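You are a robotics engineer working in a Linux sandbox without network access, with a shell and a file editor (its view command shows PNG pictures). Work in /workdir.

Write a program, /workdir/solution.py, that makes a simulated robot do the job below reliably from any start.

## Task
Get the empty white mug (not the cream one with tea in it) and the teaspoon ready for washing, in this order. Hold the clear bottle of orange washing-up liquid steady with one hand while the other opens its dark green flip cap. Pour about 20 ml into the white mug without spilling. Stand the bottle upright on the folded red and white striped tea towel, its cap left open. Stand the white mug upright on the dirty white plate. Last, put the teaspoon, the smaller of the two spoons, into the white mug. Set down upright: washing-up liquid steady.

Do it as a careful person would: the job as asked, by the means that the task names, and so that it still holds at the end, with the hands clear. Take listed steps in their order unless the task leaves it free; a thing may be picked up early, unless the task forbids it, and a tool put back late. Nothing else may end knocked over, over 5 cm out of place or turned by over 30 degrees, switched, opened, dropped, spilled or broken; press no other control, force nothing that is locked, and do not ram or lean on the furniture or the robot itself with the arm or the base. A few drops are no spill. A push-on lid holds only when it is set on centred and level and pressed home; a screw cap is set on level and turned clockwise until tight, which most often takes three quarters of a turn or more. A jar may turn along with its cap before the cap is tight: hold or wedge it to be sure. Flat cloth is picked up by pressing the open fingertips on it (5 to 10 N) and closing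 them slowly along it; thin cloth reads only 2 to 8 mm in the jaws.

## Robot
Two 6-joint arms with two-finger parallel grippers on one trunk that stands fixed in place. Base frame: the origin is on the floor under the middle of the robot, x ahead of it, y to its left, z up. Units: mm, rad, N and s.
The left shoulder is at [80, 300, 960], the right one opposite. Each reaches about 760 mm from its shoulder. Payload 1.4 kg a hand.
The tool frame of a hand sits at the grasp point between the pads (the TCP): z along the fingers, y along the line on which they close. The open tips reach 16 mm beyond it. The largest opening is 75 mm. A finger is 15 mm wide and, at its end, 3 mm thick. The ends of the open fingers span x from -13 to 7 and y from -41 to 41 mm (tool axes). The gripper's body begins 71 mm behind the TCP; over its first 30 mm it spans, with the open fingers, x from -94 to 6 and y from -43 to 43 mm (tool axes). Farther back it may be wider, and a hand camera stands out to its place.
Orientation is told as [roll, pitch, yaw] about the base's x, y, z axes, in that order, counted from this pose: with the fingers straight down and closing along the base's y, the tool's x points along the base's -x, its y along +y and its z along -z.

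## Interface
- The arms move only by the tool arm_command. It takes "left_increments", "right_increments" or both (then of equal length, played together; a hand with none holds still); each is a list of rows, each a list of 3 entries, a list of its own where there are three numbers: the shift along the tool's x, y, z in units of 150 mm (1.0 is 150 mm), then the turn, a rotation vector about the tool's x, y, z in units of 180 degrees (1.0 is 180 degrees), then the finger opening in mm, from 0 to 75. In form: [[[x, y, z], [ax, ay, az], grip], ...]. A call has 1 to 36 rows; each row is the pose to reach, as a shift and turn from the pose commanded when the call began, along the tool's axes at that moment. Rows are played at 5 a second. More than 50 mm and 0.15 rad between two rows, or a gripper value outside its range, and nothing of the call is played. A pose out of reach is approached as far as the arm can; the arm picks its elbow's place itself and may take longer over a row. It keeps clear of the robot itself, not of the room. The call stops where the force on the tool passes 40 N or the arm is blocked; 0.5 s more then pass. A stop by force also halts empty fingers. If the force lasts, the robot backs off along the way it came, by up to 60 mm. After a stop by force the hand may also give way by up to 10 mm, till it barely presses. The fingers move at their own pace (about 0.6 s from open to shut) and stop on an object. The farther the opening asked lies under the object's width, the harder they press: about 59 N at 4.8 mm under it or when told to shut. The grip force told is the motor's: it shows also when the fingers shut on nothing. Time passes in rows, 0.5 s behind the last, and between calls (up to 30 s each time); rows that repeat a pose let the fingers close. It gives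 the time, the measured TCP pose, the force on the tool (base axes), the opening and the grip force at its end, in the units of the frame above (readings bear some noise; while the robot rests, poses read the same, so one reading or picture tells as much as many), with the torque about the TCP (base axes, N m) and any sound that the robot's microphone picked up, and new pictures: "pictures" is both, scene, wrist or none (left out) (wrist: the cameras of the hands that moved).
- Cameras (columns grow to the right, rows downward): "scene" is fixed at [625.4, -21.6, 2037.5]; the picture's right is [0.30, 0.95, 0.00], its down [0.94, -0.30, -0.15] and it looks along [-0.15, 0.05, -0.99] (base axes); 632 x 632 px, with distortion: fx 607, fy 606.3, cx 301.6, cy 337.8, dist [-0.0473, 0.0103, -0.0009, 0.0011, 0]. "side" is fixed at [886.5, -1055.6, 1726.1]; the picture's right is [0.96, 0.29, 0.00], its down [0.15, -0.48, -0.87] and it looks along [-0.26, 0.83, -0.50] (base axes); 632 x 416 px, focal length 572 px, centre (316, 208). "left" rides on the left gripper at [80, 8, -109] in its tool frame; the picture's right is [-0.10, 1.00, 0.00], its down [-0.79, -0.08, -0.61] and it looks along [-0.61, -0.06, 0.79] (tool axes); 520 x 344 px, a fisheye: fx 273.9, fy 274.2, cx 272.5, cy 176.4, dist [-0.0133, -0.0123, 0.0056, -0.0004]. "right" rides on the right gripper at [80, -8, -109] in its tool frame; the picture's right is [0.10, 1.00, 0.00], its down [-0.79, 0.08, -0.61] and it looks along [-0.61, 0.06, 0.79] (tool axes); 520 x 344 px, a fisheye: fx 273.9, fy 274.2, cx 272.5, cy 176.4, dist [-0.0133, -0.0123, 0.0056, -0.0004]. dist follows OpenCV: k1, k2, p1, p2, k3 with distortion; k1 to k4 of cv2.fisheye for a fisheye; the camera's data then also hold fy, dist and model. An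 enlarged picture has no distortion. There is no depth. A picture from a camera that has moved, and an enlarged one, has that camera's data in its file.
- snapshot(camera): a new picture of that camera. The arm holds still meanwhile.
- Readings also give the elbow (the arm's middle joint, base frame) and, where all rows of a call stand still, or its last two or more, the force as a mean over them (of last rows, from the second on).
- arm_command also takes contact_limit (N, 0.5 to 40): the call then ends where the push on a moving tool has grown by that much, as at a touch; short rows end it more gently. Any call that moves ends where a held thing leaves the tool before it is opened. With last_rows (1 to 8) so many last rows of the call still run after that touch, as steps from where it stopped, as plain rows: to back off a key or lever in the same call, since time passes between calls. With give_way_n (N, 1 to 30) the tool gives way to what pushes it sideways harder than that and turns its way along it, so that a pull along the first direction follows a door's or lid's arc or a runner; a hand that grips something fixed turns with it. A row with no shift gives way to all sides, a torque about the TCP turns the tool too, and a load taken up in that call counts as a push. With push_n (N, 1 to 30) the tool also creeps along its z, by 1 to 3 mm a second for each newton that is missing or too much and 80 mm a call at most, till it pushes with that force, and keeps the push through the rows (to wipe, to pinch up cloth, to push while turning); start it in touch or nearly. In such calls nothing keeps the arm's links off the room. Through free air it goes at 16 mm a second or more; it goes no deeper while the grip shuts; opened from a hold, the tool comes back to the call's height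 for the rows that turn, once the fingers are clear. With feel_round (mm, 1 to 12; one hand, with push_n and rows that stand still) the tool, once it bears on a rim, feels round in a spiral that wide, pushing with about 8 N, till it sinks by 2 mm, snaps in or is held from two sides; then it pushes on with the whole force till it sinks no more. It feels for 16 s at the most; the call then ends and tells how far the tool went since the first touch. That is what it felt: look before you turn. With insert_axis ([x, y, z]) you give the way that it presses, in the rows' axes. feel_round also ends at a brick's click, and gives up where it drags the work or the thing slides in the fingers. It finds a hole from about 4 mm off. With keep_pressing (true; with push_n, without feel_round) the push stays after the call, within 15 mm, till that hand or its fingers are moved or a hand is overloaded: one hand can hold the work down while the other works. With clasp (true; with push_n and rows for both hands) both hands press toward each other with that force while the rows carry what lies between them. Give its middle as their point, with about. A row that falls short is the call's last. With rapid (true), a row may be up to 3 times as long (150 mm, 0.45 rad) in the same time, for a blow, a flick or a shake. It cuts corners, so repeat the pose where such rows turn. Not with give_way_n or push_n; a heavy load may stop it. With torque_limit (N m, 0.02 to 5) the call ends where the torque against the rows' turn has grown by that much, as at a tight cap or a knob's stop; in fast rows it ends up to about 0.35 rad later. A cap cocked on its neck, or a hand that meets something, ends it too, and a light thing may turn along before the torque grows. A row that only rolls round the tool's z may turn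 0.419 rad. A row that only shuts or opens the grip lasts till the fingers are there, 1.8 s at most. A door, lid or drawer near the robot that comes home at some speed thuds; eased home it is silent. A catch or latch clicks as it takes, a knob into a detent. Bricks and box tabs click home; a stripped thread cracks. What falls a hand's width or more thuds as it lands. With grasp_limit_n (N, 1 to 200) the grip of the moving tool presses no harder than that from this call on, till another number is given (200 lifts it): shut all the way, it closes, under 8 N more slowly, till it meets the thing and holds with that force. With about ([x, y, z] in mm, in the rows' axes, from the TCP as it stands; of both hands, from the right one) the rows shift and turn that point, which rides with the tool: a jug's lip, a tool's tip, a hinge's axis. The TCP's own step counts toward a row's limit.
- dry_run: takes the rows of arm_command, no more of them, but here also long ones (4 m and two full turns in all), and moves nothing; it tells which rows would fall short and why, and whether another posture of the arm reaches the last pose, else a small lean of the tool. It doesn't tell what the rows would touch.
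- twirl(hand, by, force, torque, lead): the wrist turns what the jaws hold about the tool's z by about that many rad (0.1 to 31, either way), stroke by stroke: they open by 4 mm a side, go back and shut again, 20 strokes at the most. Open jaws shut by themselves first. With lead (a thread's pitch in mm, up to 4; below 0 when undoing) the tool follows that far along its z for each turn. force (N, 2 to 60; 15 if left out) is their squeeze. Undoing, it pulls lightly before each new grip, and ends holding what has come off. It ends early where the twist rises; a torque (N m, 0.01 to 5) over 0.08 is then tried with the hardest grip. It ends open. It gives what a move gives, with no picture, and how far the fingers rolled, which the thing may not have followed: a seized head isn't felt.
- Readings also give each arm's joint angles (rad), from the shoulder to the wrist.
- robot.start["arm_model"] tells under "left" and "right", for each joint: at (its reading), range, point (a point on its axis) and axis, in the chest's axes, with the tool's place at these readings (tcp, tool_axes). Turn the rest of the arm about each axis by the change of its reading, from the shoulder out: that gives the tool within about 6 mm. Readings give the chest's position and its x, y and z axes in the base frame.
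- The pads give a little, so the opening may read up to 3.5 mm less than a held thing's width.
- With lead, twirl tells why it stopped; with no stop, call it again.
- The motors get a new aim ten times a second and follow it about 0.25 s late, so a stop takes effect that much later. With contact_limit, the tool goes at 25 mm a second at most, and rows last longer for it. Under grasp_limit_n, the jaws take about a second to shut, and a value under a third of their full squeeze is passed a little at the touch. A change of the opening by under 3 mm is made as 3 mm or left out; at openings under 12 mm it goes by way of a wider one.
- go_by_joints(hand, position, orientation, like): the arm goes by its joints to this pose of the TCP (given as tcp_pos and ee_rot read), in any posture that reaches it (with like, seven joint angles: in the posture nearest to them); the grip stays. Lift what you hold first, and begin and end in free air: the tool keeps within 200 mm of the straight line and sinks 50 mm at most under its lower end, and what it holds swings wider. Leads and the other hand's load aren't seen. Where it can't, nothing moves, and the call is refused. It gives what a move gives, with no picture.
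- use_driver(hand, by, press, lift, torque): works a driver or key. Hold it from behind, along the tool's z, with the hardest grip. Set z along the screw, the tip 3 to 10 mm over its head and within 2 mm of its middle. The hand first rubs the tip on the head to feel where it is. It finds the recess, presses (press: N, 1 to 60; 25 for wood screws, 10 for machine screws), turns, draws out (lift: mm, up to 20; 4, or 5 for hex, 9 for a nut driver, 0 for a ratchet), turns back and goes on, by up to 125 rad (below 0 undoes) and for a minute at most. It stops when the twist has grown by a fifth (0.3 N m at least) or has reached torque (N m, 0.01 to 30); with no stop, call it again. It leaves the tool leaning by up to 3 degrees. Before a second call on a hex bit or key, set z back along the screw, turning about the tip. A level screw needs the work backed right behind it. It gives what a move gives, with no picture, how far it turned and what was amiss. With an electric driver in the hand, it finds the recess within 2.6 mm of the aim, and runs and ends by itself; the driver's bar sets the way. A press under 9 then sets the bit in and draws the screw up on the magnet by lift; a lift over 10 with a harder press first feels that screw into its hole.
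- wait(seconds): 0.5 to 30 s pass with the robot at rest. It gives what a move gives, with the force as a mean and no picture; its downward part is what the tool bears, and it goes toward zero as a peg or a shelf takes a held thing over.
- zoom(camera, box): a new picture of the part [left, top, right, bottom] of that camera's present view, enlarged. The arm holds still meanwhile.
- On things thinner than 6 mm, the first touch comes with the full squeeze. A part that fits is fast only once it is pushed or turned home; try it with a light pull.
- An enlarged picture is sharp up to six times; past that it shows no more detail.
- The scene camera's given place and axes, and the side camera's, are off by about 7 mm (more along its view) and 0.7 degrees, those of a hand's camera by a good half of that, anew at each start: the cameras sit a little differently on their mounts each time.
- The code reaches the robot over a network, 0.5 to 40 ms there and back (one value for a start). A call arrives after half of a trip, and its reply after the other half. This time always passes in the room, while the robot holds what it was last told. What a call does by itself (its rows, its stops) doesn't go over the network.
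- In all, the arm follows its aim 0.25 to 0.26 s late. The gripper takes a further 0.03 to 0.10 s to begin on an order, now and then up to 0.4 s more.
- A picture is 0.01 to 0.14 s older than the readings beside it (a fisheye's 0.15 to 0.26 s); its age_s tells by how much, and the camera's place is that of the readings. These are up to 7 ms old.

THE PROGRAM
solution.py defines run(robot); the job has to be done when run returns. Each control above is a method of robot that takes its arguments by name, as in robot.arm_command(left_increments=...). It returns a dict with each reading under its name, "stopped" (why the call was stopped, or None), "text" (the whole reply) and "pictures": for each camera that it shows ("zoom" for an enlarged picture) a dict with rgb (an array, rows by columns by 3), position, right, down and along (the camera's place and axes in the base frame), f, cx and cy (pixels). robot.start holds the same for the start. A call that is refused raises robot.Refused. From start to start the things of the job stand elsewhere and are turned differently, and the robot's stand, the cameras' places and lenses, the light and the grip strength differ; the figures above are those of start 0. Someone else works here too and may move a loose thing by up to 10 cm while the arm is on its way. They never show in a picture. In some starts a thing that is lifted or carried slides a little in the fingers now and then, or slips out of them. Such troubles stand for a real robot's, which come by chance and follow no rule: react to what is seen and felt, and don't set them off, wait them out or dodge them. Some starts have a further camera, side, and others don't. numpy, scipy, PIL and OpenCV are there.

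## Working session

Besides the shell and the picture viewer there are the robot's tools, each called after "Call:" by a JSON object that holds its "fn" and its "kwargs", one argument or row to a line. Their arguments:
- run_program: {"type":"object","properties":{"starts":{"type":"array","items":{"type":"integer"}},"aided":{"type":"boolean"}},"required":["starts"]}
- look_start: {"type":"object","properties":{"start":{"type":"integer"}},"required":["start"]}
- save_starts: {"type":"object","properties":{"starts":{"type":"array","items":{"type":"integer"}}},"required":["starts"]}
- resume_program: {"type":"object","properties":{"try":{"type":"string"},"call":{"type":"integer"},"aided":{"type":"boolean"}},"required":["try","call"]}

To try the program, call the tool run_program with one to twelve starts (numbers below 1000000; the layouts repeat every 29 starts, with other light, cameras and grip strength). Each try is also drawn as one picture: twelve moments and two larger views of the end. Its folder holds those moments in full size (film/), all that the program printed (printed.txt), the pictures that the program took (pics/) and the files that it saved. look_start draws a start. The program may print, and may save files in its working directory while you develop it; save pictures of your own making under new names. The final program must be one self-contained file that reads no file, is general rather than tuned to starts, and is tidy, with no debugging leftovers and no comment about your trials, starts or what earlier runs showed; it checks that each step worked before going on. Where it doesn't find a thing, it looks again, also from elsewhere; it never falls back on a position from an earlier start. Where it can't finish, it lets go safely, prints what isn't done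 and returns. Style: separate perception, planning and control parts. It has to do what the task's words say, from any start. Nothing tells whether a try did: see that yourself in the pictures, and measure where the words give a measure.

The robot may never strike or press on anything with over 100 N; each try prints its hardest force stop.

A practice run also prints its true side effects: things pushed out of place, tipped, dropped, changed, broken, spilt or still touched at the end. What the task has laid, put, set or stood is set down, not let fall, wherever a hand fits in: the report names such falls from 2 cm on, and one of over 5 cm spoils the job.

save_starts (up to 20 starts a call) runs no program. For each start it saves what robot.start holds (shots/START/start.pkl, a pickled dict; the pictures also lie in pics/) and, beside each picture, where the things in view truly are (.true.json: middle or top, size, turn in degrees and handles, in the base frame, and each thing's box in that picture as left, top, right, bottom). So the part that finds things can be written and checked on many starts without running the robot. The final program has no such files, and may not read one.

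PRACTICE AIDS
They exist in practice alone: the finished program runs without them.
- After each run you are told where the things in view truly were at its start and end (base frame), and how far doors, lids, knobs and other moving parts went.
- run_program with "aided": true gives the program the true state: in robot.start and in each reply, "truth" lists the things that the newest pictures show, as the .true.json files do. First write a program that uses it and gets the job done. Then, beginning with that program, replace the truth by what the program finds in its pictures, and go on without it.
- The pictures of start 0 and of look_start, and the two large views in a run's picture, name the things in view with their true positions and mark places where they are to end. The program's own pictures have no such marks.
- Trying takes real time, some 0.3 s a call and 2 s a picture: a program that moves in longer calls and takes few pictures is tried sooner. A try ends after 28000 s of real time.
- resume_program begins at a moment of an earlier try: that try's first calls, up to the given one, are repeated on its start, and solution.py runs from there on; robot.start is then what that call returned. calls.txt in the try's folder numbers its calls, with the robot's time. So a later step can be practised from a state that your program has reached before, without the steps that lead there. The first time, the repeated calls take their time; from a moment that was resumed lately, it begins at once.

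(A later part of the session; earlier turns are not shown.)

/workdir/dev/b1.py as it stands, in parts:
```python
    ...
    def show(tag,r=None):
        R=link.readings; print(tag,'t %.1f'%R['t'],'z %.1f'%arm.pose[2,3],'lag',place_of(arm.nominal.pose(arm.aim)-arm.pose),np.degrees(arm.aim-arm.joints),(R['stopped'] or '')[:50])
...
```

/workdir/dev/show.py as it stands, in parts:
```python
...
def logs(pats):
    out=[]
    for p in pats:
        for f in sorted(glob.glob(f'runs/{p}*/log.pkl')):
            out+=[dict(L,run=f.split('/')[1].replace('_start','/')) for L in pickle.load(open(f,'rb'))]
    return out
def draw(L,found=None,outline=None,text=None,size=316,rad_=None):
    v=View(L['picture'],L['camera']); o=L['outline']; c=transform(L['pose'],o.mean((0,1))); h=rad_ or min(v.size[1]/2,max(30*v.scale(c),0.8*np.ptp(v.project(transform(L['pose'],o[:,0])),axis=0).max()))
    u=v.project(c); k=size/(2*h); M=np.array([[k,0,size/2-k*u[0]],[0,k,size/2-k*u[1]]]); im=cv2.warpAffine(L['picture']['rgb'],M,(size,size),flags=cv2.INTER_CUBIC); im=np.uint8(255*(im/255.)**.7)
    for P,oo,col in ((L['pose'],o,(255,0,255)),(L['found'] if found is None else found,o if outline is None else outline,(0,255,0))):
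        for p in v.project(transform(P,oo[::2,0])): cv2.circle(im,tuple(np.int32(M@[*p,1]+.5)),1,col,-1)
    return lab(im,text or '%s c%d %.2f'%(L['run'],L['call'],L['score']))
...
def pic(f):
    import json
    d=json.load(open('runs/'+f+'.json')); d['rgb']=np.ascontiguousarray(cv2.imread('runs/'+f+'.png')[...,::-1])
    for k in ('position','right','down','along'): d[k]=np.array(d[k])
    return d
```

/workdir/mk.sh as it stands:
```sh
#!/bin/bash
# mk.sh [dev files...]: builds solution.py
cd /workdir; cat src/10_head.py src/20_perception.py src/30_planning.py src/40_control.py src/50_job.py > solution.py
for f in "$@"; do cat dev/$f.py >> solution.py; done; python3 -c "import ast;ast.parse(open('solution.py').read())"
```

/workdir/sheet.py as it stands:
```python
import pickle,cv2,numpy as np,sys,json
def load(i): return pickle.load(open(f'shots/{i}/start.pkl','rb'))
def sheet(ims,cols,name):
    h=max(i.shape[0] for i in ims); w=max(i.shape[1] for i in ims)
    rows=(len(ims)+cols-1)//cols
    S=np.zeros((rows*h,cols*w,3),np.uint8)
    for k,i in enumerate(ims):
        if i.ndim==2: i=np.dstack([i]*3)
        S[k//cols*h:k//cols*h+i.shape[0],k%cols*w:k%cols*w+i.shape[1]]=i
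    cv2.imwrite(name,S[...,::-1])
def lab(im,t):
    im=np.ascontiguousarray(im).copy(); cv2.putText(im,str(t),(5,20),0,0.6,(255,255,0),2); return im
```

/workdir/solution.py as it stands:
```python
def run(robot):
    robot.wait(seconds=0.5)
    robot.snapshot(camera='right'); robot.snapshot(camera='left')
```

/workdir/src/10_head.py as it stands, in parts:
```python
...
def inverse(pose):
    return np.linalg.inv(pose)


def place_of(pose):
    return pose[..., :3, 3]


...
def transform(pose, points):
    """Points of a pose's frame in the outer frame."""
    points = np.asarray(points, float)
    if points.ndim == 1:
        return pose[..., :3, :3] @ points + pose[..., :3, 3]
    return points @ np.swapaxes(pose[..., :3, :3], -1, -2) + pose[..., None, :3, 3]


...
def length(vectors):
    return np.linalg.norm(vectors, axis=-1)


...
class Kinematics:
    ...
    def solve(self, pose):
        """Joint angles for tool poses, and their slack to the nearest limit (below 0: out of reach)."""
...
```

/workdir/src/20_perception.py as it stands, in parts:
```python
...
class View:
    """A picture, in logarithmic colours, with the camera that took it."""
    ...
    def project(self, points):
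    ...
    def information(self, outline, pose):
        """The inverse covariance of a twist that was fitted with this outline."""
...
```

Call:
{"fn": "resume_program", "kwargs": {
  "try": "051_start64",
  "call": 110
}}

```text
start 64: the program ran to its end; ended at 148 s after 3 calls; force stops 0; side effects: washing up liquid is still touched; picture: runs/053_start64/film.png
truly, at the start (base frame, mm): washing-up liquid bottle middle [481.0, 16.0, 1007.0], turned -10.0 degrees; flip lid middle [481.0, 15.0, 1118.0], turned to -0.0 degrees (shut 0.0, open 150.0); mug middle [514.0, 175.0, 947.0], turned 33.0 degrees; folded tea towel middle [749.0, -61.0, 908.0], turned 126.0 degrees; side plate middle [468.0, -175.0, 910.0], turned 6.0 degrees; teaspoon middle [492.0, -377.0, 907.0], turned -160.0 degrees; cutlery drawer middle [559.0, 100.0, 754.0], slid to 0.0 (shut 0.0, open 400.0); food cupboard door middle [374.0, -401.0, 503.0], turned to 0.0 degrees (shut 0.0, open 100.0); tumbler middle [550.0, -620.0, 946.0], turned -90.0 degrees; mug middle [690.0, -420.0, 947.0], turned -125.0 degrees; spoon middle [705.0, 285.0, 909.0], turned -16.0 degrees; mug middle [730.0, -260.0, 947.0], turned -70.0 degrees; utensil drawer middle [558.0, 100.0, 600.0], slid to 0.0 (shut 0.0, open 400.0); fork middle [725.0, 375.0, 911.0], turned 18.0 degrees
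truly, at the end (base frame, mm): washing-up liquid bottle middle [534.0, -15.0, 1007.0], turned -3.0 degrees; flip lid middle [536.0, 13.0, 1118.0], turned to 149.5 degrees (shut 0.0, open 150.0); mug middle [514.0, 175.0, 947.0], turned 33.0 degrees; folded tea towel middle [749.0, -61.0, 908.0], turned 126.0 degrees; side plate middle [468.0, -175.0, 910.0], turned 6.0 degrees; teaspoon middle [492.0, -377.0, 907.0], turned -160.0 degrees; cereal bowl middle [765.0, 165.0, 934.0], turned -90.0 degrees; mug middle [730.0, -260.0, 947.0], turned -70.0 degrees; spoon middle [705.0, 285.0, 909.0], turned -16.0 degrees; mug middle [690.0, -420.0, 947.0], turned -125.0 degrees; teapot lid middle [981.0, 46.0, 1029.0], turned -78.0 degrees
truly, parts that move: flip lid turns from 0 (shut) to 150 (open) degrees: -0 at the start, -0 to 149.5 on the way, 149.5 at the end; cutlery drawer slides from 0 (shut) to 400 (open) mm: 0 at the start, 0 to 0 on the way, 0 at the end; food cupboard door turns from 0 (shut) to 100 (open) degrees: 0 at the start, 0 to 0 on the way, 0 at the end; utensil drawer slides from 0 (shut) to 400 (open) mm: 0 at the start, 0 to 0 on the way, 0 at the end
```

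Call:
{"fn": "resume_program", "kwargs": {
  "try": "051_start64",
  "call": 116
}}

```text
start 64: the program ran to its end; ended at 153 s after 3 calls; force stops 0; side effects: washing up liquid is still touched; picture: runs/054_start64/film.png
truly, at the start (base frame, mm): washing-up liquid bottle middle [481.0, 16.0, 1007.0], turned -10.0 degrees; flip lid middle [481.0, 15.0, 1118.0], turned to -0.0 degrees (shut 0.0, open 150.0); mug middle [514.0, 175.0, 947.0], turned 33.0 degrees; folded tea towel middle [749.0, -61.0, 908.0], turned 126.0 degrees; side plate middle [468.0, -175.0, 910.0], turned 6.0 degrees; teaspoon middle [492.0, -377.0, 907.0], turned -160.0 degrees; cutlery drawer middle [559.0, 100.0, 754.0], slid to 0.0 (shut 0.0, open 400.0); food cupboard door middle [374.0, -401.0, 503.0], turned to 0.0 degrees (shut 0.0, open 100.0); tumbler middle [550.0, -620.0, 946.0], turned -90.0 degrees; mug middle [690.0, -420.0, 947.0], turned -125.0 degrees; spoon middle [705.0, 285.0, 909.0], turned -16.0 degrees; mug middle [730.0, -260.0, 947.0], turned -70.0 degrees; utensil drawer middle [558.0, 100.0, 600.0], slid to 0.0 (shut 0.0, open 400.0); fork middle [725.0, 375.0, 911.0], turned 18.0 degrees
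truly, at the end (base frame, mm): washing-up liquid bottle middle [533.0, -20.0, 1030.0], turned -4.0 degrees; flip lid middle [537.0, 12.0, 1140.0], turned to 149.5 degrees (shut 0.0, open 150.0); mug middle [514.0, 175.0, 947.0], turned 33.0 degrees; folded tea towel middle [749.0, -61.0, 908.0], turned 126.0 degrees; side plate middle [468.0, -175.0, 910.0], turned 6.0 degrees; teaspoon middle [492.0, -377.0, 907.0], turned -160.0 degrees; mug middle [730.0, -260.0, 947.0], turned -70.0 degrees; cereal bowl middle [765.0, 165.0, 934.0], turned -90.0 degrees; spoon middle [705.0, 285.0, 909.0], turned -16.0 degrees; mug middle [690.0, -420.0, 947.0], turned -125.0 degrees
truly, parts that move: flip lid turns from 0 (shut) to 150 (open) degrees: -0 at the start, -0 to 149.5 on the way, 149.5 at the end; cutlery drawer slides from 0 (shut) to 400 (open) mm: 0 at the start, 0 to 0 on the way, 0 at the end; food cupboard door turns from 0 (shut) to 100 (open) degrees: 0 at the start, 0 to 0 on the way, 0 at the end; utensil drawer slides from 0 (shut) to 400 (open) mm: 0 at the start, 0 to 0 on the way, 0 at the end
```

```bash
cd /workdir && export PYTHONPATH=$PYTHONPATH:.:dev && ./mk.sh && ls runs/053_start64/pics runs/054_start64/pics | tr '\n' ' ' && python3 - <<'E'
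exec(open('dev/show.py').read().split("if __name__")[0]); exec(open('dev/show.py').read().split("'view/a.png')")[1])
ims=[]
for r in ('053','054'):
    f=sorted(glob.glob(f'runs/{r}_start64/pics/*_right.png'))[-1]; ims.append(np.uint8(255*(pic(f[5:-4])['rgb']/255.)**.7))
Ls=[L for L in logs(['051_start64']) if L['name']=='bottle' and L['side']=='right' and 100<L['call']<111]
for L in Ls[-2:]:
    v=View(L['picture'],L['camera']); im=np.uint8(255*(L['picture']['rgb']/255.)**.7)
    for P,col in ((L['pose'],(255,0,255)),(L['found'],(0,255,0))):
        for p in v.project(transform(P,L['outline'][::2,0])): cv2.circle(im,tuple(np.int32(p+.5)),1,col,-1)
    ims.append(lab(im,'c%d %.2f'%(L['call'],L['score'])))
sheet(ims,2,'view/a.png')
E
```

```text
runs/053_start64/pics: 135_right.json 135_right.png 136_left.json 136_left.png  runs/054_start64/pics: 143_right.json 143_right.png 144_left.json 144_left.png 
```

View /workdir/view/a.png

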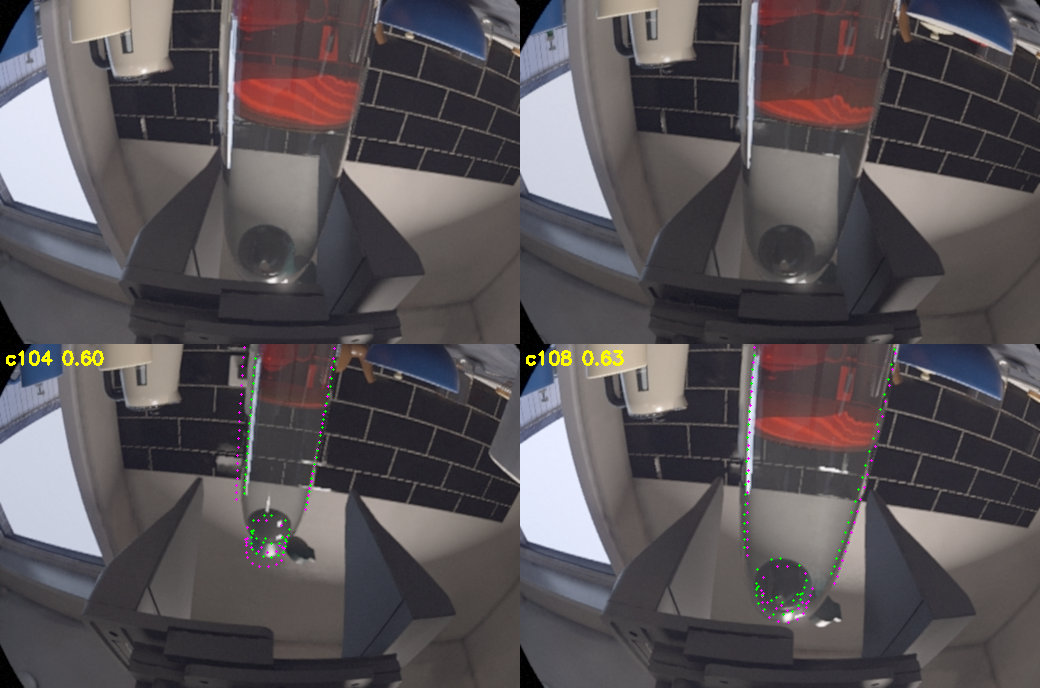

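```bash
cd /workdir && export PYTHONPATH=$PYTHONPATH:.:dev && ls runs/051_start64/pics | grep png | awk -F_ '$1>128 && $1<215' | tr '\n' ' '; ls runs/051_start64/film | tr '\n' ' '; grep -H "watch" runs/05[01]_*/said.txt | sed -E 's/runs.//; s/.said.txt//; s/_start/\//; s/:\[[0-9 s]*\] watch//; s/\[ +/[/g; s/ +/ /g' | tr '\n' ';'; python3 - <<'E'
exec(open('dev/show.py').read().split("if __name__")[0]); exec(open('dev/show.py').read().split("'view/a.png')")[1])
ims=[draw(L,size=420,rad_=230) for L in logs(['051_start64']) if L['name']=='pour']
fs=[f for f in sorted(glob.glob('runs/051_start64/pics/*_scene.png')+glob.glob('runs/051_start64/pics/*_zoom.png')) if 135<int(f.split('/')[-1][:3])<212]
for f in fs[:5]: ims.append(lab(cv2.resize(np.uint8(255*(pic(f[5:-4])['rgb']/255.)**.7),(420,420)),f.split('/')[-1]))
sheet(ims,3,'view/a.png')
E
```

```text
130_right.png 153_scene.png 163_zoom.png 178_zoom.png 192_scene.png 204_scene.png 205_zoom.png 206_zoom.png 207_zoom.png 211_left.png 00_0s.png 01_23s.png 02_44s.png 03_73s.png 04_99s.png 05_126s.png 06_150s.png 07_184s.png 08_208s.png 09_257s.png 10_310s.png 11_353s.png 050/31 0.48 [-1. -1.2 -3.9] [2.3 2.1 0.9];050/36 0.47 [-1.5 -0.3 1.2] [-4. -1.5 -0.1];050/37 0.52 [1.1 7. 1.1] [-1.7 -3.6 0.5];050/38 0.50 [0.7 3.1 3.7] [1.4 1.5 -0.6];050/44 0.48 [0.2 -2.6 -3.1] [-0.2 -0.3 -4. ];050/48 0.52 [-8.3 -5.7 1. ] [0.7 -0.6 4. ];050/58 0.51 [0.1 0.1 -0.6] [3.7 2.7 2.5];050/59 0.43 [1.8 -2.6 -2.1] [0.6 3.8 3. ];050/62 0.54 [-5.3 -2.3 -7.8] [5. 0.9 -1.1];050/72 0.40 [3.5 -2.1 -6.7] [1.5 7.5 -2.5];050/75 0.55 [-0.2 -1.3 -4.7] [-0.7 1.7 1.2];050/9 0.49 [-0.3 6.3 1.8] [0.7 -0.5 -1.2];051/100 0.39 [0.3 -4.9 -0. ] [-0.9 3.3 0.6];051/101 0.43 [2.7 0.1 -4.3] [1.7 1.5 -0.1];051/104 0.44 [-2.7 0. 2.5] [-3.7 1.8 -1. ];051/60 0.38 [1.5 -3.4 -0.9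] [0.1 -5.6 -1.3];051/61 0.39 [-7.6 -6. 1.4] [0.1 -1.3 2.3];051/64 0.53 [-18.6 22.3 4.7] [4.2 2.8 0.3];051/65 0.40 [-3.7 -1. -0.1] [0.3 0.2 1.6];051/66 0.53 [8.4 1.6 0.6] [5. 3.2 -0.9];051/67 0.50 [-5.2 4.4 -3.5] [-2.9 -0.3 1.6];051/73 0.57 [-2.3 -2.2 6.9] [-1.4 1.2 0.9];051/76 0.41 [4.3 1.9 -0.6] [-1.9 4.1 -2.7];051/77 0.49 [-6.8 4.7 2.1] [1. -1.4 1.2];
```

View /workdir/view/a.png

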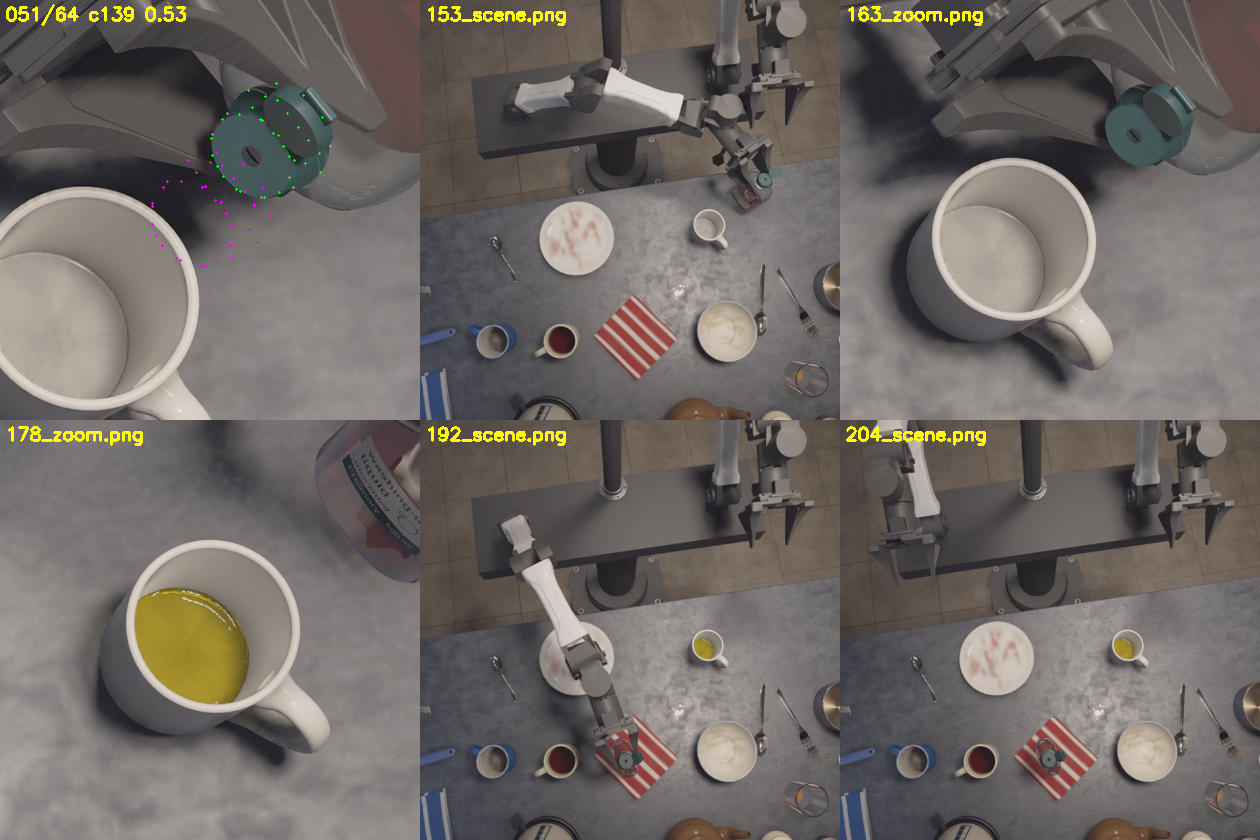

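```bash
cd /workdir && export PYTHONPATH=$PYTHONPATH:.:dev && python3 - <<'E'
exec(open('dev/show.py').read().split("if __name__")[0]); exec(open('dev/show.py').read().split("'view/a.png')")[1])
np.set_printoptions(precision=1,suppress=True)
g=lambda im:np.uint8(255*(im/255.)**.6)
crop=lambda im,t:lab(cv2.resize(g(im)[60:320,170:400],(345,390),interpolation=cv2.INTER_CUBIC),t)
ims=[]
for r,k in (('053','135'),('054','143')):
    p=pic(f'{r}_start64/pics/{k}_right'); print(r,p['position'],p['along'].round(2),p.get('age_s')); ims.append(crop(p['rgb'],r))
for run in ('051_start64','051_start66','051_start61','051_start76'):
    for L in logs([run]):
        if L['name']=='bottle':
            h=place_of(inverse(L['found'])@L['hand'])
            if length(h[:2])<22 and len(ims)<8:
                print(run,L['call'],L['side'],'hand in bottle',h,'twist',L['twist'][:3]); ims.append(crop(L['picture']['rgb'],'%s c%d z%d'%(run[9:],L['call'],h[2])))
sheet(ims,4,'view/a.png')
E
```

```text
053 [438.  -15.3 942.6] [ 0.8 -0.   0.6] 0.167
054 [435.7 -20.9 968.6] [ 0.8 -0.   0.6] 0.177
051_start64 31 left hand in bottle [ -5.9   0.1 139.4] twist [ 1.2 -1.2 -2.2]
051_start64 108 right hand in bottle [ -5.3   1.7 137.7] twist [ 3.5 -2.  -1.9]
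051_start66 28 left hand in bottle [ -5.8   1.9 136.1] twist [ 0.4 -2.  -4.2]
051_start61 28 left hand in bottle [  1.7   1.7 134.5] twist [-1.9  1.6 -1.1]
051_start76 24 right hand in bottle [ -9.9   1.6 132.6] twist [ 4.7 -2.5  0. ]
```

View /workdir/view/a.png

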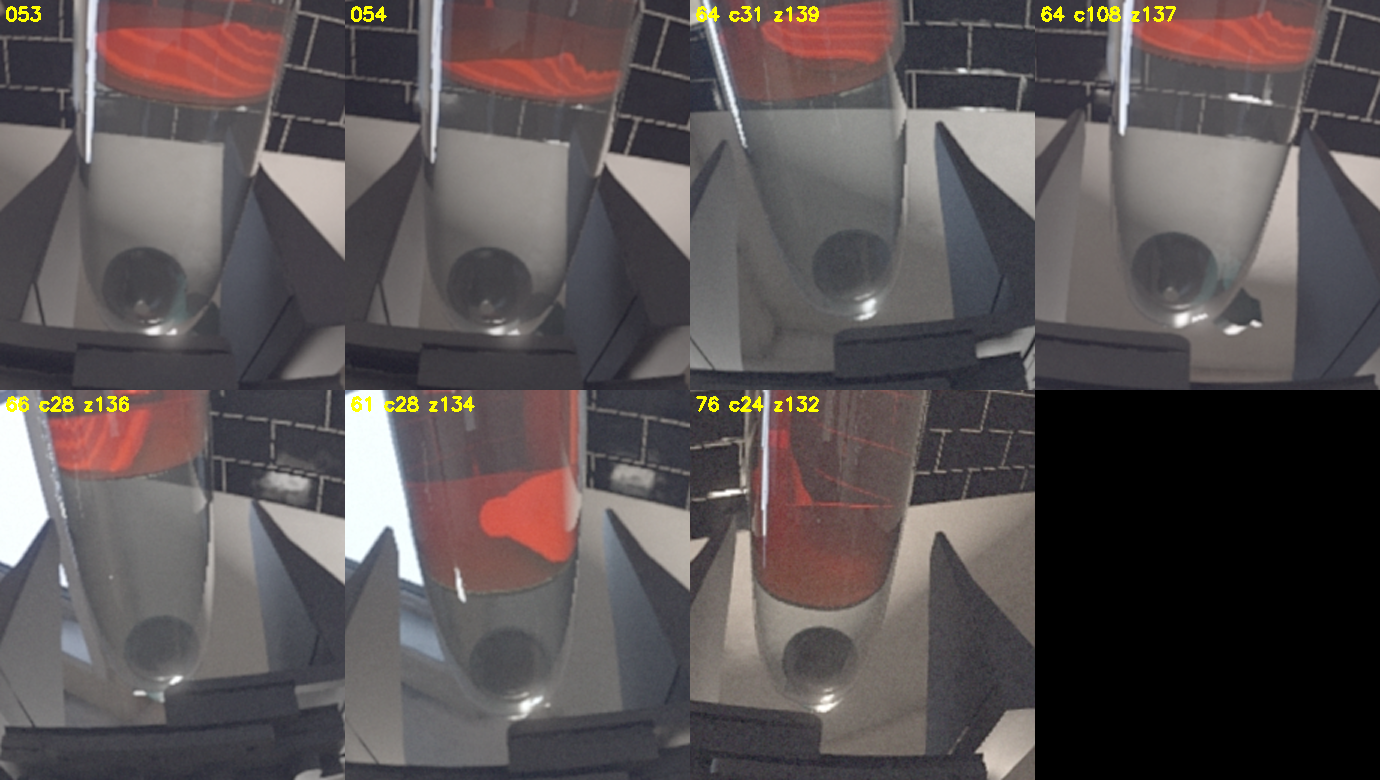

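```bash
cd /workdir && export PYTHONPATH=$PYTHONPATH:.:dev && cat > dev/t_chi.py <<'E'
exec(open('dev/show.py').read().split("if __name__")[0]); exec(open('dev/show.py').read().split("'view/a.png')")[1])
np.set_printoptions(precision=1,suppress=True,linewidth=200)
import collections
R=collections.defaultdict(list)
for f in sorted(glob.glob('runs/04[6-9]*/log.pkl')+glob.glob('runs/05[01]*/log.pkl')):
    for L in pickle.load(open(f,'rb')):
        if L['name']=='pour' or L['score']<.3: continue
        v=View(L['picture'],L['camera']); I=v.information(L['outline'],L['found']); S=L['args'][0]; t=L['twist']
        d=length(place_of(inverse(L['found'])@L['hand'])[:2]); kind=L['name']+('' if L['name']!='bottle' else '-at' if d<25 else '-poised' if d<75 else '-far')
        R[kind].append((round(float(t@np.linalg.solve(np.eye(6)+I@S,I)@t),1),f.split('/')[1].replace('_start','/')+':%d'%L['call'],round(L['score'],2),t[:3].round().astype(int).tolist()))
for k,r in R.items(): print(k,len(r),np.percentile([x[0] for x in r],[50,90,98]),sorted(r,reverse=True)[:4])
E
python3 dev/t_chi.py
```

```text
Traceback (most recent call last):
  File "/workdir/dev/t_chi.py", line 7, in <module>
    if L['name']=='pour' or L['score']<.3: continue
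                            ~^^^^^^^^^
KeyError: 'score'
```

```bash
cd /workdir && export PYTHONPATH=$PYTHONPATH:.:dev && sed -i "s/L\['score'\]<.3: continue/L.get('score',0)<.3 or 'hand' not in L: continue/" dev/t_chi.py && python3 dev/t_chi.py
```

```text
mug 154 [1.1 2.9 5.2] [(5.8, '048/6:174', 0.74, [5, -3, -2]), (5.6, '051/104:194', 0.81, [-1, -3, 27]), (5.4, '050/9:274', 0.67, [22, 27, 28]), (5.3, '050/9:231', 0.73, [18, 23, 32])]
plate 72 [ 2.2  5.2 12.5] [(13.3, '050/9:17', 0.9, [2, 27, 29]), (12.9, '051/67:18', 0.87, [2, 27, 30]), (12.0, '046/9:54', 0.83, [4, 25, 29]), (11.7, '046/9:17', 0.89, [4, 23, 29])]
bottle-far 139 [2.4 6.  9.1] [(14.9, '050/36:324', 0.32, [0, -10, -2]), (9.9, '050/48:60', 0.42, [-17, 4, 3]), (9.5, '051/67:94', 0.53, [6, 7, -4]), (9.0, '049/43:21', 0.44, [7, 0, 3])]
bottle-poised 67 [ 1.4  8.9 19.3] [(27.3, '049/43:24', 0.57, [3, -2, -8]), (20.9, '050/36:298', 0.45, [4, 20, -1]), (15.9, '050/72:24', 0.47, [8, 2, -4]), (13.7, '051/64:104', 0.6, [18, 3, 7])]
bottle-at 67 [1.4 3.8 6.2] [(7.5, '050/36:303', 0.5, [3, -7, 3]), (6.5, '050/72:29', 0.58, [-5, -6, -7]), (5.7, '051/64:108', 0.63, [4, -2, -2]), (5.3, '050/44:29', 0.62, [10, -1, 2])]
cap 136 [0.7 2.5 5.1] [(8.1, '050/36:327', 0.46, [-12, 6, -1]), (5.3, '049/46:95', 0.5, [1, -13, -1]), (5.2, '048/10:97', 0.56, [1, -10, -3]), (5.0, '050/36:259', 0.5, [-10, -4, -1])]
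spoon 131 [1.4 3.5 7. ] [(8.5, '048/13:285', 0.44, [5, 10, 2]), (7.7, '048/16:152', 0.54, [1, 0, -12]), (7.7, '048/11:222', 0.5, [15, 4, -4]), (6.5, '051/100:307', 0.54, [1, 10, 4])]
```

```bash
cd /workdir && export PYTHONPATH=$PYTHONPATH:.:dev && cat > dev/t_bp.py <<'E'
exec(open('dev/show.py').read().split("if __name__")[0]); exec(open('dev/show.py').read().split("'view/a.png')")[1])
def show(L,P=None,o=None,t=''):
    v=View(L['picture'],L['camera']); P=L['found'] if P is None else P; o=L['outline'] if o is None else o
    u=v.project(transform(L['pose'],175*UP)); k=2.6; M=np.array([[k,0,170-k*u[0]],[0,k,230-k*u[1]]])
    im=np.uint8(255*(cv2.warpAffine(L['picture']['rgb'],M,(340,400),flags=cv2.INTER_CUBIC)/255.)**.6); raw=im.copy()
    for p in v.project(transform(P,o[:,0])): cv2.circle(im,tuple(np.int32(M@[*p,1]+.5)),1,(0,255,0),-1)
    return raw,lab(im,'%s c%d %s'%(L['run'],L['call'],t))
if __name__=='__main__':
    ims=[]
    for r,c in (('049_start43',24),('050_start72',24),('051_start64',104),('051_start64',108),('051_start66',23),('051_start76',20)):
        Ls=[L for L in logs([r]) if L['name']=='bottle']; L=min(Ls,key=lambda L:abs(L['call']-c)); ims+=show(L)
    sheet(ims,4,'view/a.png')
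E
python3 dev/t_bp.py
```

```text
(no output)
```

View /workdir/view/a.png

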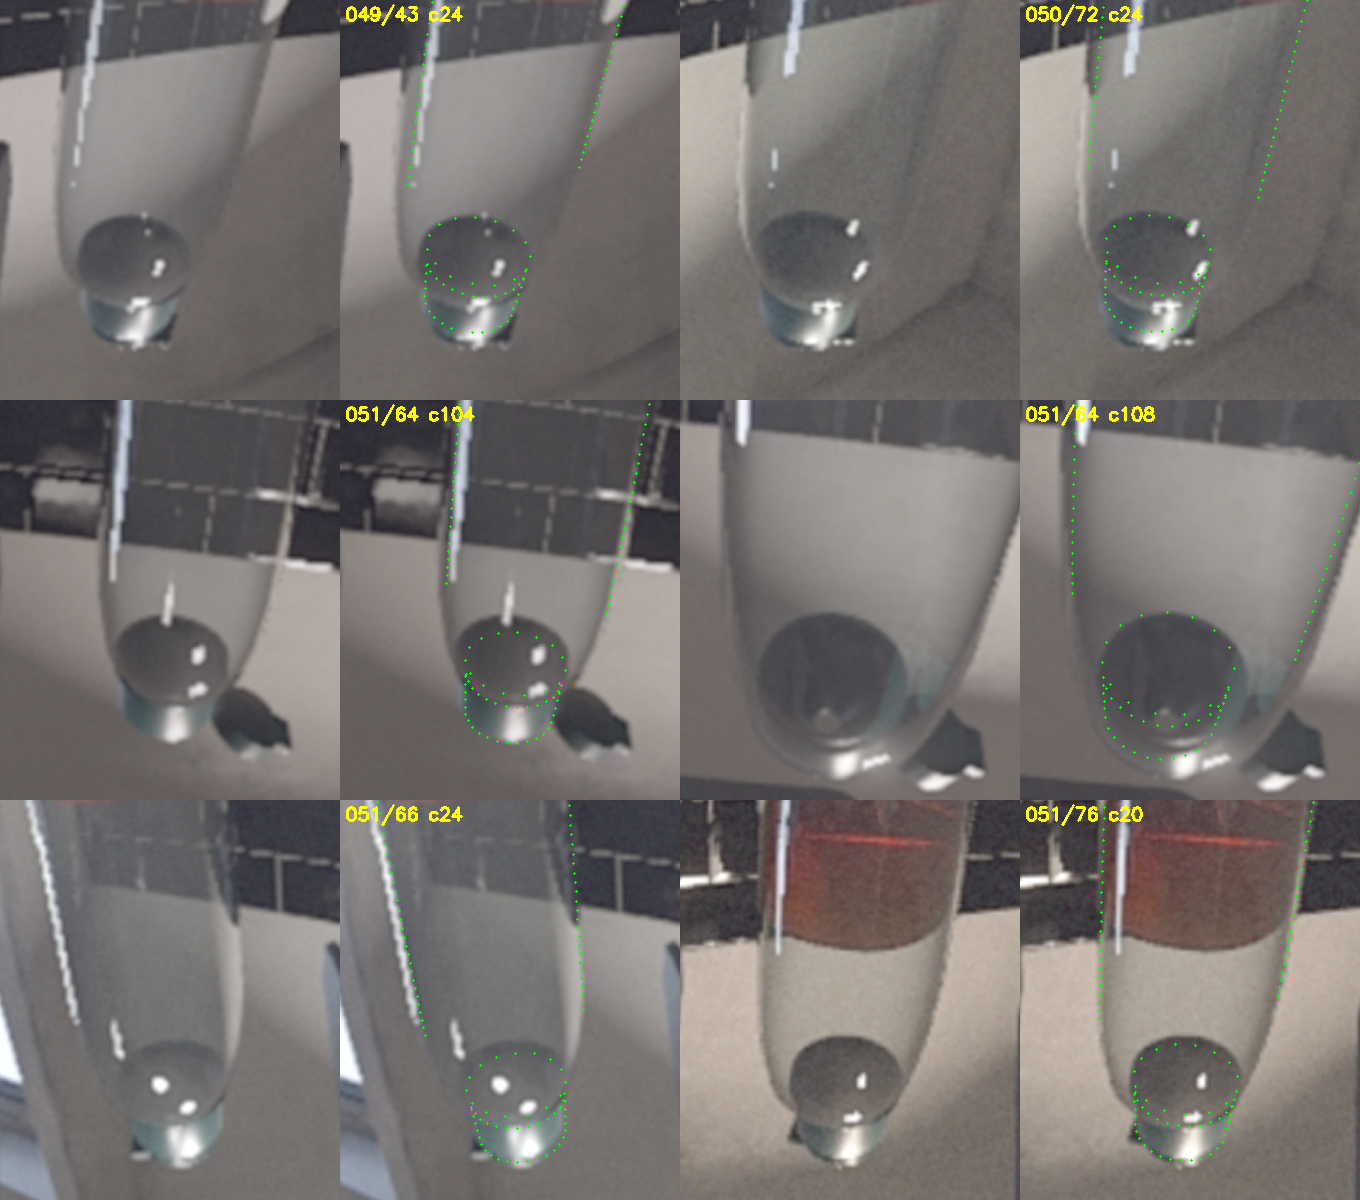

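```bash
cd /workdir && wc -l src/* solution.py && ls runs | tail -5 && cat src/10_head.py
```

```text
   185 src/10_head.py
   715 src/20_perception.py
   427 src/30_planning.py
   232 src/40_control.py
   311 src/50_job.py
  1870 solution.py
  3740 total
051_start76
051_start77
052_start101
053_start64
054_start64
"""Get the white mug and the teaspoon ready for washing.

The file has five parts: geometry, perception, planning, control and the job itself.
Lengths are in mm, angles in rad and forces in N. A pose is a 4x4 matrix in the base frame as the
scene camera measures it; each arm's model is shifted into that frame by what its hand camera sees.
"""
from contextlib import suppress
from dataclasses import dataclass, field, replace
from functools import cached_property
from itertools import product

import cv2
import numpy as np
from scipy import ndimage
from scipy.sparse.csgraph import dijkstra
from scipy.spatial.transform import Rotation

# ======================================================================================
# Geometry: the things, poses and the arms' kinematics
# ======================================================================================

rad = np.radians
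UP = np.array([0.0, 0.0, 1.0])
WORKTOP = 900.0

# A thing's frame has its origin where it stands. Its x runs along the bottle's wide side (the
# cap's tab is toward -y, the hinge toward +y), toward the mug's handle or toward the spoon's bowl.
BOTTLE_SECTIONS = ((41.4, 22.4, 4.0), (41.4, 22.4, 162.5), (37.0, 20.3, 178.0))
BOTTLE_THICKNESS = 44.6
FLANGE_RADIUS, COLLAR_RADIUS, COLLAR_FOOT, COLLAR_TOP = 18.2, 15.3, 194.5, 213.5
LID_RADIUS, LID_TOP, HINGE_OFFSET, SPOUT_RADIUS = 12.5, 222.2, 14.0, 3.7
TAB_REACH, TAB_HALF_WIDTH = 15.8, 6.3
MUG_RADIUS, MUG_BORE, MUG_HEIGHT, MUG_FLOOR = 39.4, 36.1, 95.0, 6.0
PLATE_RADIUS, PLATE_RIM, PLATE_WELL = 100.0, 19.0, 6.0
TOWEL_SIDE, TOWEL_HEIGHT = 160.0, 16.0
SPOON_LENGTH, LARGER_SPOON_LENGTH = 140.0, 189.0
SUPPORT_HEIGHT = {"towel": TOWEL_HEIGHT, "plate": PLATE_WELL}
PARKED = np.array([0.0, -0.7, 1.9, 0.75, np.pi / 2, 0.0])


class Trouble(Exception):
    """A step did not go as planned."""


def shift(x=0.0, y=0.0, z=0.0):
    """Translations; the arguments broadcast."""
    x, y, z = np.broadcast_arrays(x, y, z)
    pose = np.zeros(x.shape + (4, 4)) + np.eye(4)
    pose[..., 0, 3], pose[..., 1, 3], pose[..., 2, 3] = x, y, z
    return pose


def turn(axis, angle):
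    """Rotations about the axis "x", "y" or "z"."""
    i, j = {"x": (1, 2), "y": (2, 0), "z": (0, 1)}[axis]
    pose = np.zeros(np.shape(angle) + (4, 4)) + np.eye(4)
    pose[..., i, i] = pose[..., j, j] = np.cos(angle)
    pose[..., j, i], pose[..., i, j] = np.sin(angle), -np.sin(angle)
    return pose


def standing(x, y, yaw=0.0, z=WORKTOP):
    return shift(x, y, z) @ turn("z", yaw)


def pointing(yaw, pitch):
    """Orientation of a hand whose fingers point toward yaw and downward by pitch."""
    return turn("z", yaw) @ turn("y", np.pi / 2 + np.asarray(pitch))


def inverse(pose):
    return np.linalg.inv(pose)


def place_of(pose):
    return pose[..., :3, 3]


def yaw_of(pose):
    return np.arctan2(pose[..., 1, 0], pose[..., 0, 0])


def transform(pose, points):
    """Points of a pose's frame in the outer frame."""
    points = np.asarray(points, float)
    if points.ndim == 1:
        return pose[..., :3, :3] @ points + pose[..., :3, 3]
    return points @ np.swapaxes(pose[..., :3, :3], -1, -2) + pose[..., None, :3, 3]


def wrap(angle):
    return (angle + np.pi) % (2 * np.pi) - np.pi


def length(vectors):
    return np.linalg.norm(vectors, axis=-1)


def rotation_vector(pose):
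    return Rotation.from_matrix(pose[..., :3, :3]).as_rotvec()


def nudged(pose, centre, twists):
    """A pose after a shift and a turn about a centre, both in the outer frame's axes: [..., 6]."""
    moves = shift(*np.moveaxis(centre + twists[..., :3], -1, 0))
    moves[..., :3, :3] = Rotation.from_rotvec(twists[..., 3:]).as_matrix()
    return moves @ shift(*-centre) @ pose


def straight(start, end):
    """Closely spaced poses on the straight way from one pose to another."""
    spin = rotation_vector(inverse(start) @ end)
    step = place_of(end) - place_of(start)
    share = np.linspace(0, 1, 2 + int(max(length(step) / 8, length(spin) / 0.05)))[:, None]
    poses = shift(*(place_of(start) + share * step).T)
    poses[:, :3, :3] = start[:3, :3] @ Rotation.from_rotvec(share * spin).as_matrix()
    return poses


class Kinematics:
    """One arm: a swivel, three parallel bends, a sideways tilt of the wrist and a roll."""

    LIMITS = np.array([[-2.583, -1.536, 0.035, -1.536, 0.035, -2.059],
                       [3.019, 2.059, 3.054, 1.536, 3.107, 2.059]])
    SHOULDER, UPPER_ARM, FOREARM, FOREARM_KINK, WRIST = 20.0, 264.0, 252.24, 0.2402, 73.9
    TOOL = shift(43.8, 0.0, 166.4)
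    LEAST_ELBOW_BEND, MOST_WRIST_TILT = 0.22, rad(76)

    def __init__(self, side, chest):
        self.side = side
        self.sign = -1 if side == "left" else 1
        self.mount = np.asarray(chest, float) + [60.0, -300.0 * self.sign, 0.0]
        self.offset, self.zero = np.zeros(3), np.zeros(6)

    @property
    def origin(self):
        return self.mount + self.offset

    def frames(self, joints):
        """The frame behind each joint, and last the tool's."""
        swivel, shoulder, elbow, bend, tilt, roll = np.moveaxis(joints + self.zero, -1, 0)
        links = [turn("z", self.sign * swivel),
                 shift(self.SHOULDER) @ turn("y", shoulder),
                 shift(z=self.UPPER_ARM) @ turn("y", elbow - self.FOREARM_KINK),
                 shift(z=self.FOREARM) @ turn("y", bend + self.FOREARM_KINK),
                 shift(z=self.WRIST) @ turn("x", self.sign * (tilt - np.pi / 2)),
                 turn("z", self.sign * roll),
                 self.TOOL]
        frames = [shift(*self.origin)]
        for link in links:
            frames.append(frames[-1] @ link)
        return frames[1:]

    def pose(self, joints):
        return self.frames(joints)[-1]

    def solve(self, pose):
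        """Joint angles for tool poses, and their slack to the nearest limit (below 0: out of reach)."""
        wrist = place_of(pose @ inverse(self.TOOL)) - self.origin
        swivel = np.arctan2(wrist[..., 1], wrist[..., 0])
        local = turn("z", -swivel) @ pose
        tilt = -np.arcsin(np.clip(local[..., 1, 2], -1, 1))
        roll = np.arctan2(local[..., 1, 0], local[..., 1, 1])
        slope = np.arctan2(local[..., 0, 2], local[..., 2, 2]) % (2 * np.pi)
        out = length(wrist[..., :2]) - self.SHOULDER - self.WRIST * np.sin(slope)
        rise = wrist[..., 2] - self.WRIST * np.cos(slope)
        upper, fore = self.UPPER_ARM, self.FOREARM
        elbow = np.arccos(np.clip((out ** 2 + rise ** 2 - upper ** 2 - fore ** 2) / (2 * upper * fore), -1, 1))
        shoulder = np.arctan2(out, rise) - np.arctan2(fore * np.sin(elbow), upper + fore * np.cos(elbow))
        joints = np.stack([self.sign * swivel, shoulder, elbow + self.FOREARM_KINK,
                           slope - shoulder - elbow - self.FOREARM_KINK,
                           np.pi / 2 + self.sign * tilt, self.sign * roll], -1) - self.zero
        slack = np.minimum(joints - self.LIMITS[0], self.LIMITS[1] - joints).min(-1)
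        return joints, np.minimum.reduce([slack, elbow - self.LEAST_ELBOW_BEND, self.MOST_WRIST_TILT - abs(tilt)])

    def jacobian(self, joints, point):
        """How a point that rides with the tool moves and turns with each joint: [..., joint, 6]."""
        frames = self.frames(joints)
        point = transform(frames[-1], point)
        signs = [self.sign, 1, 1, 1, self.sign, self.sign]
        axes = [sign * frame[..., :3, column] for frame, column, sign in zip(frames, (2, 1, 1, 1, 0, 2), signs)]
        return np.stack([np.concatenate([np.cross(axis, point - place_of(frame)), axis], -1)
                         for frame, axis in zip(frames, axes)], -2)
```

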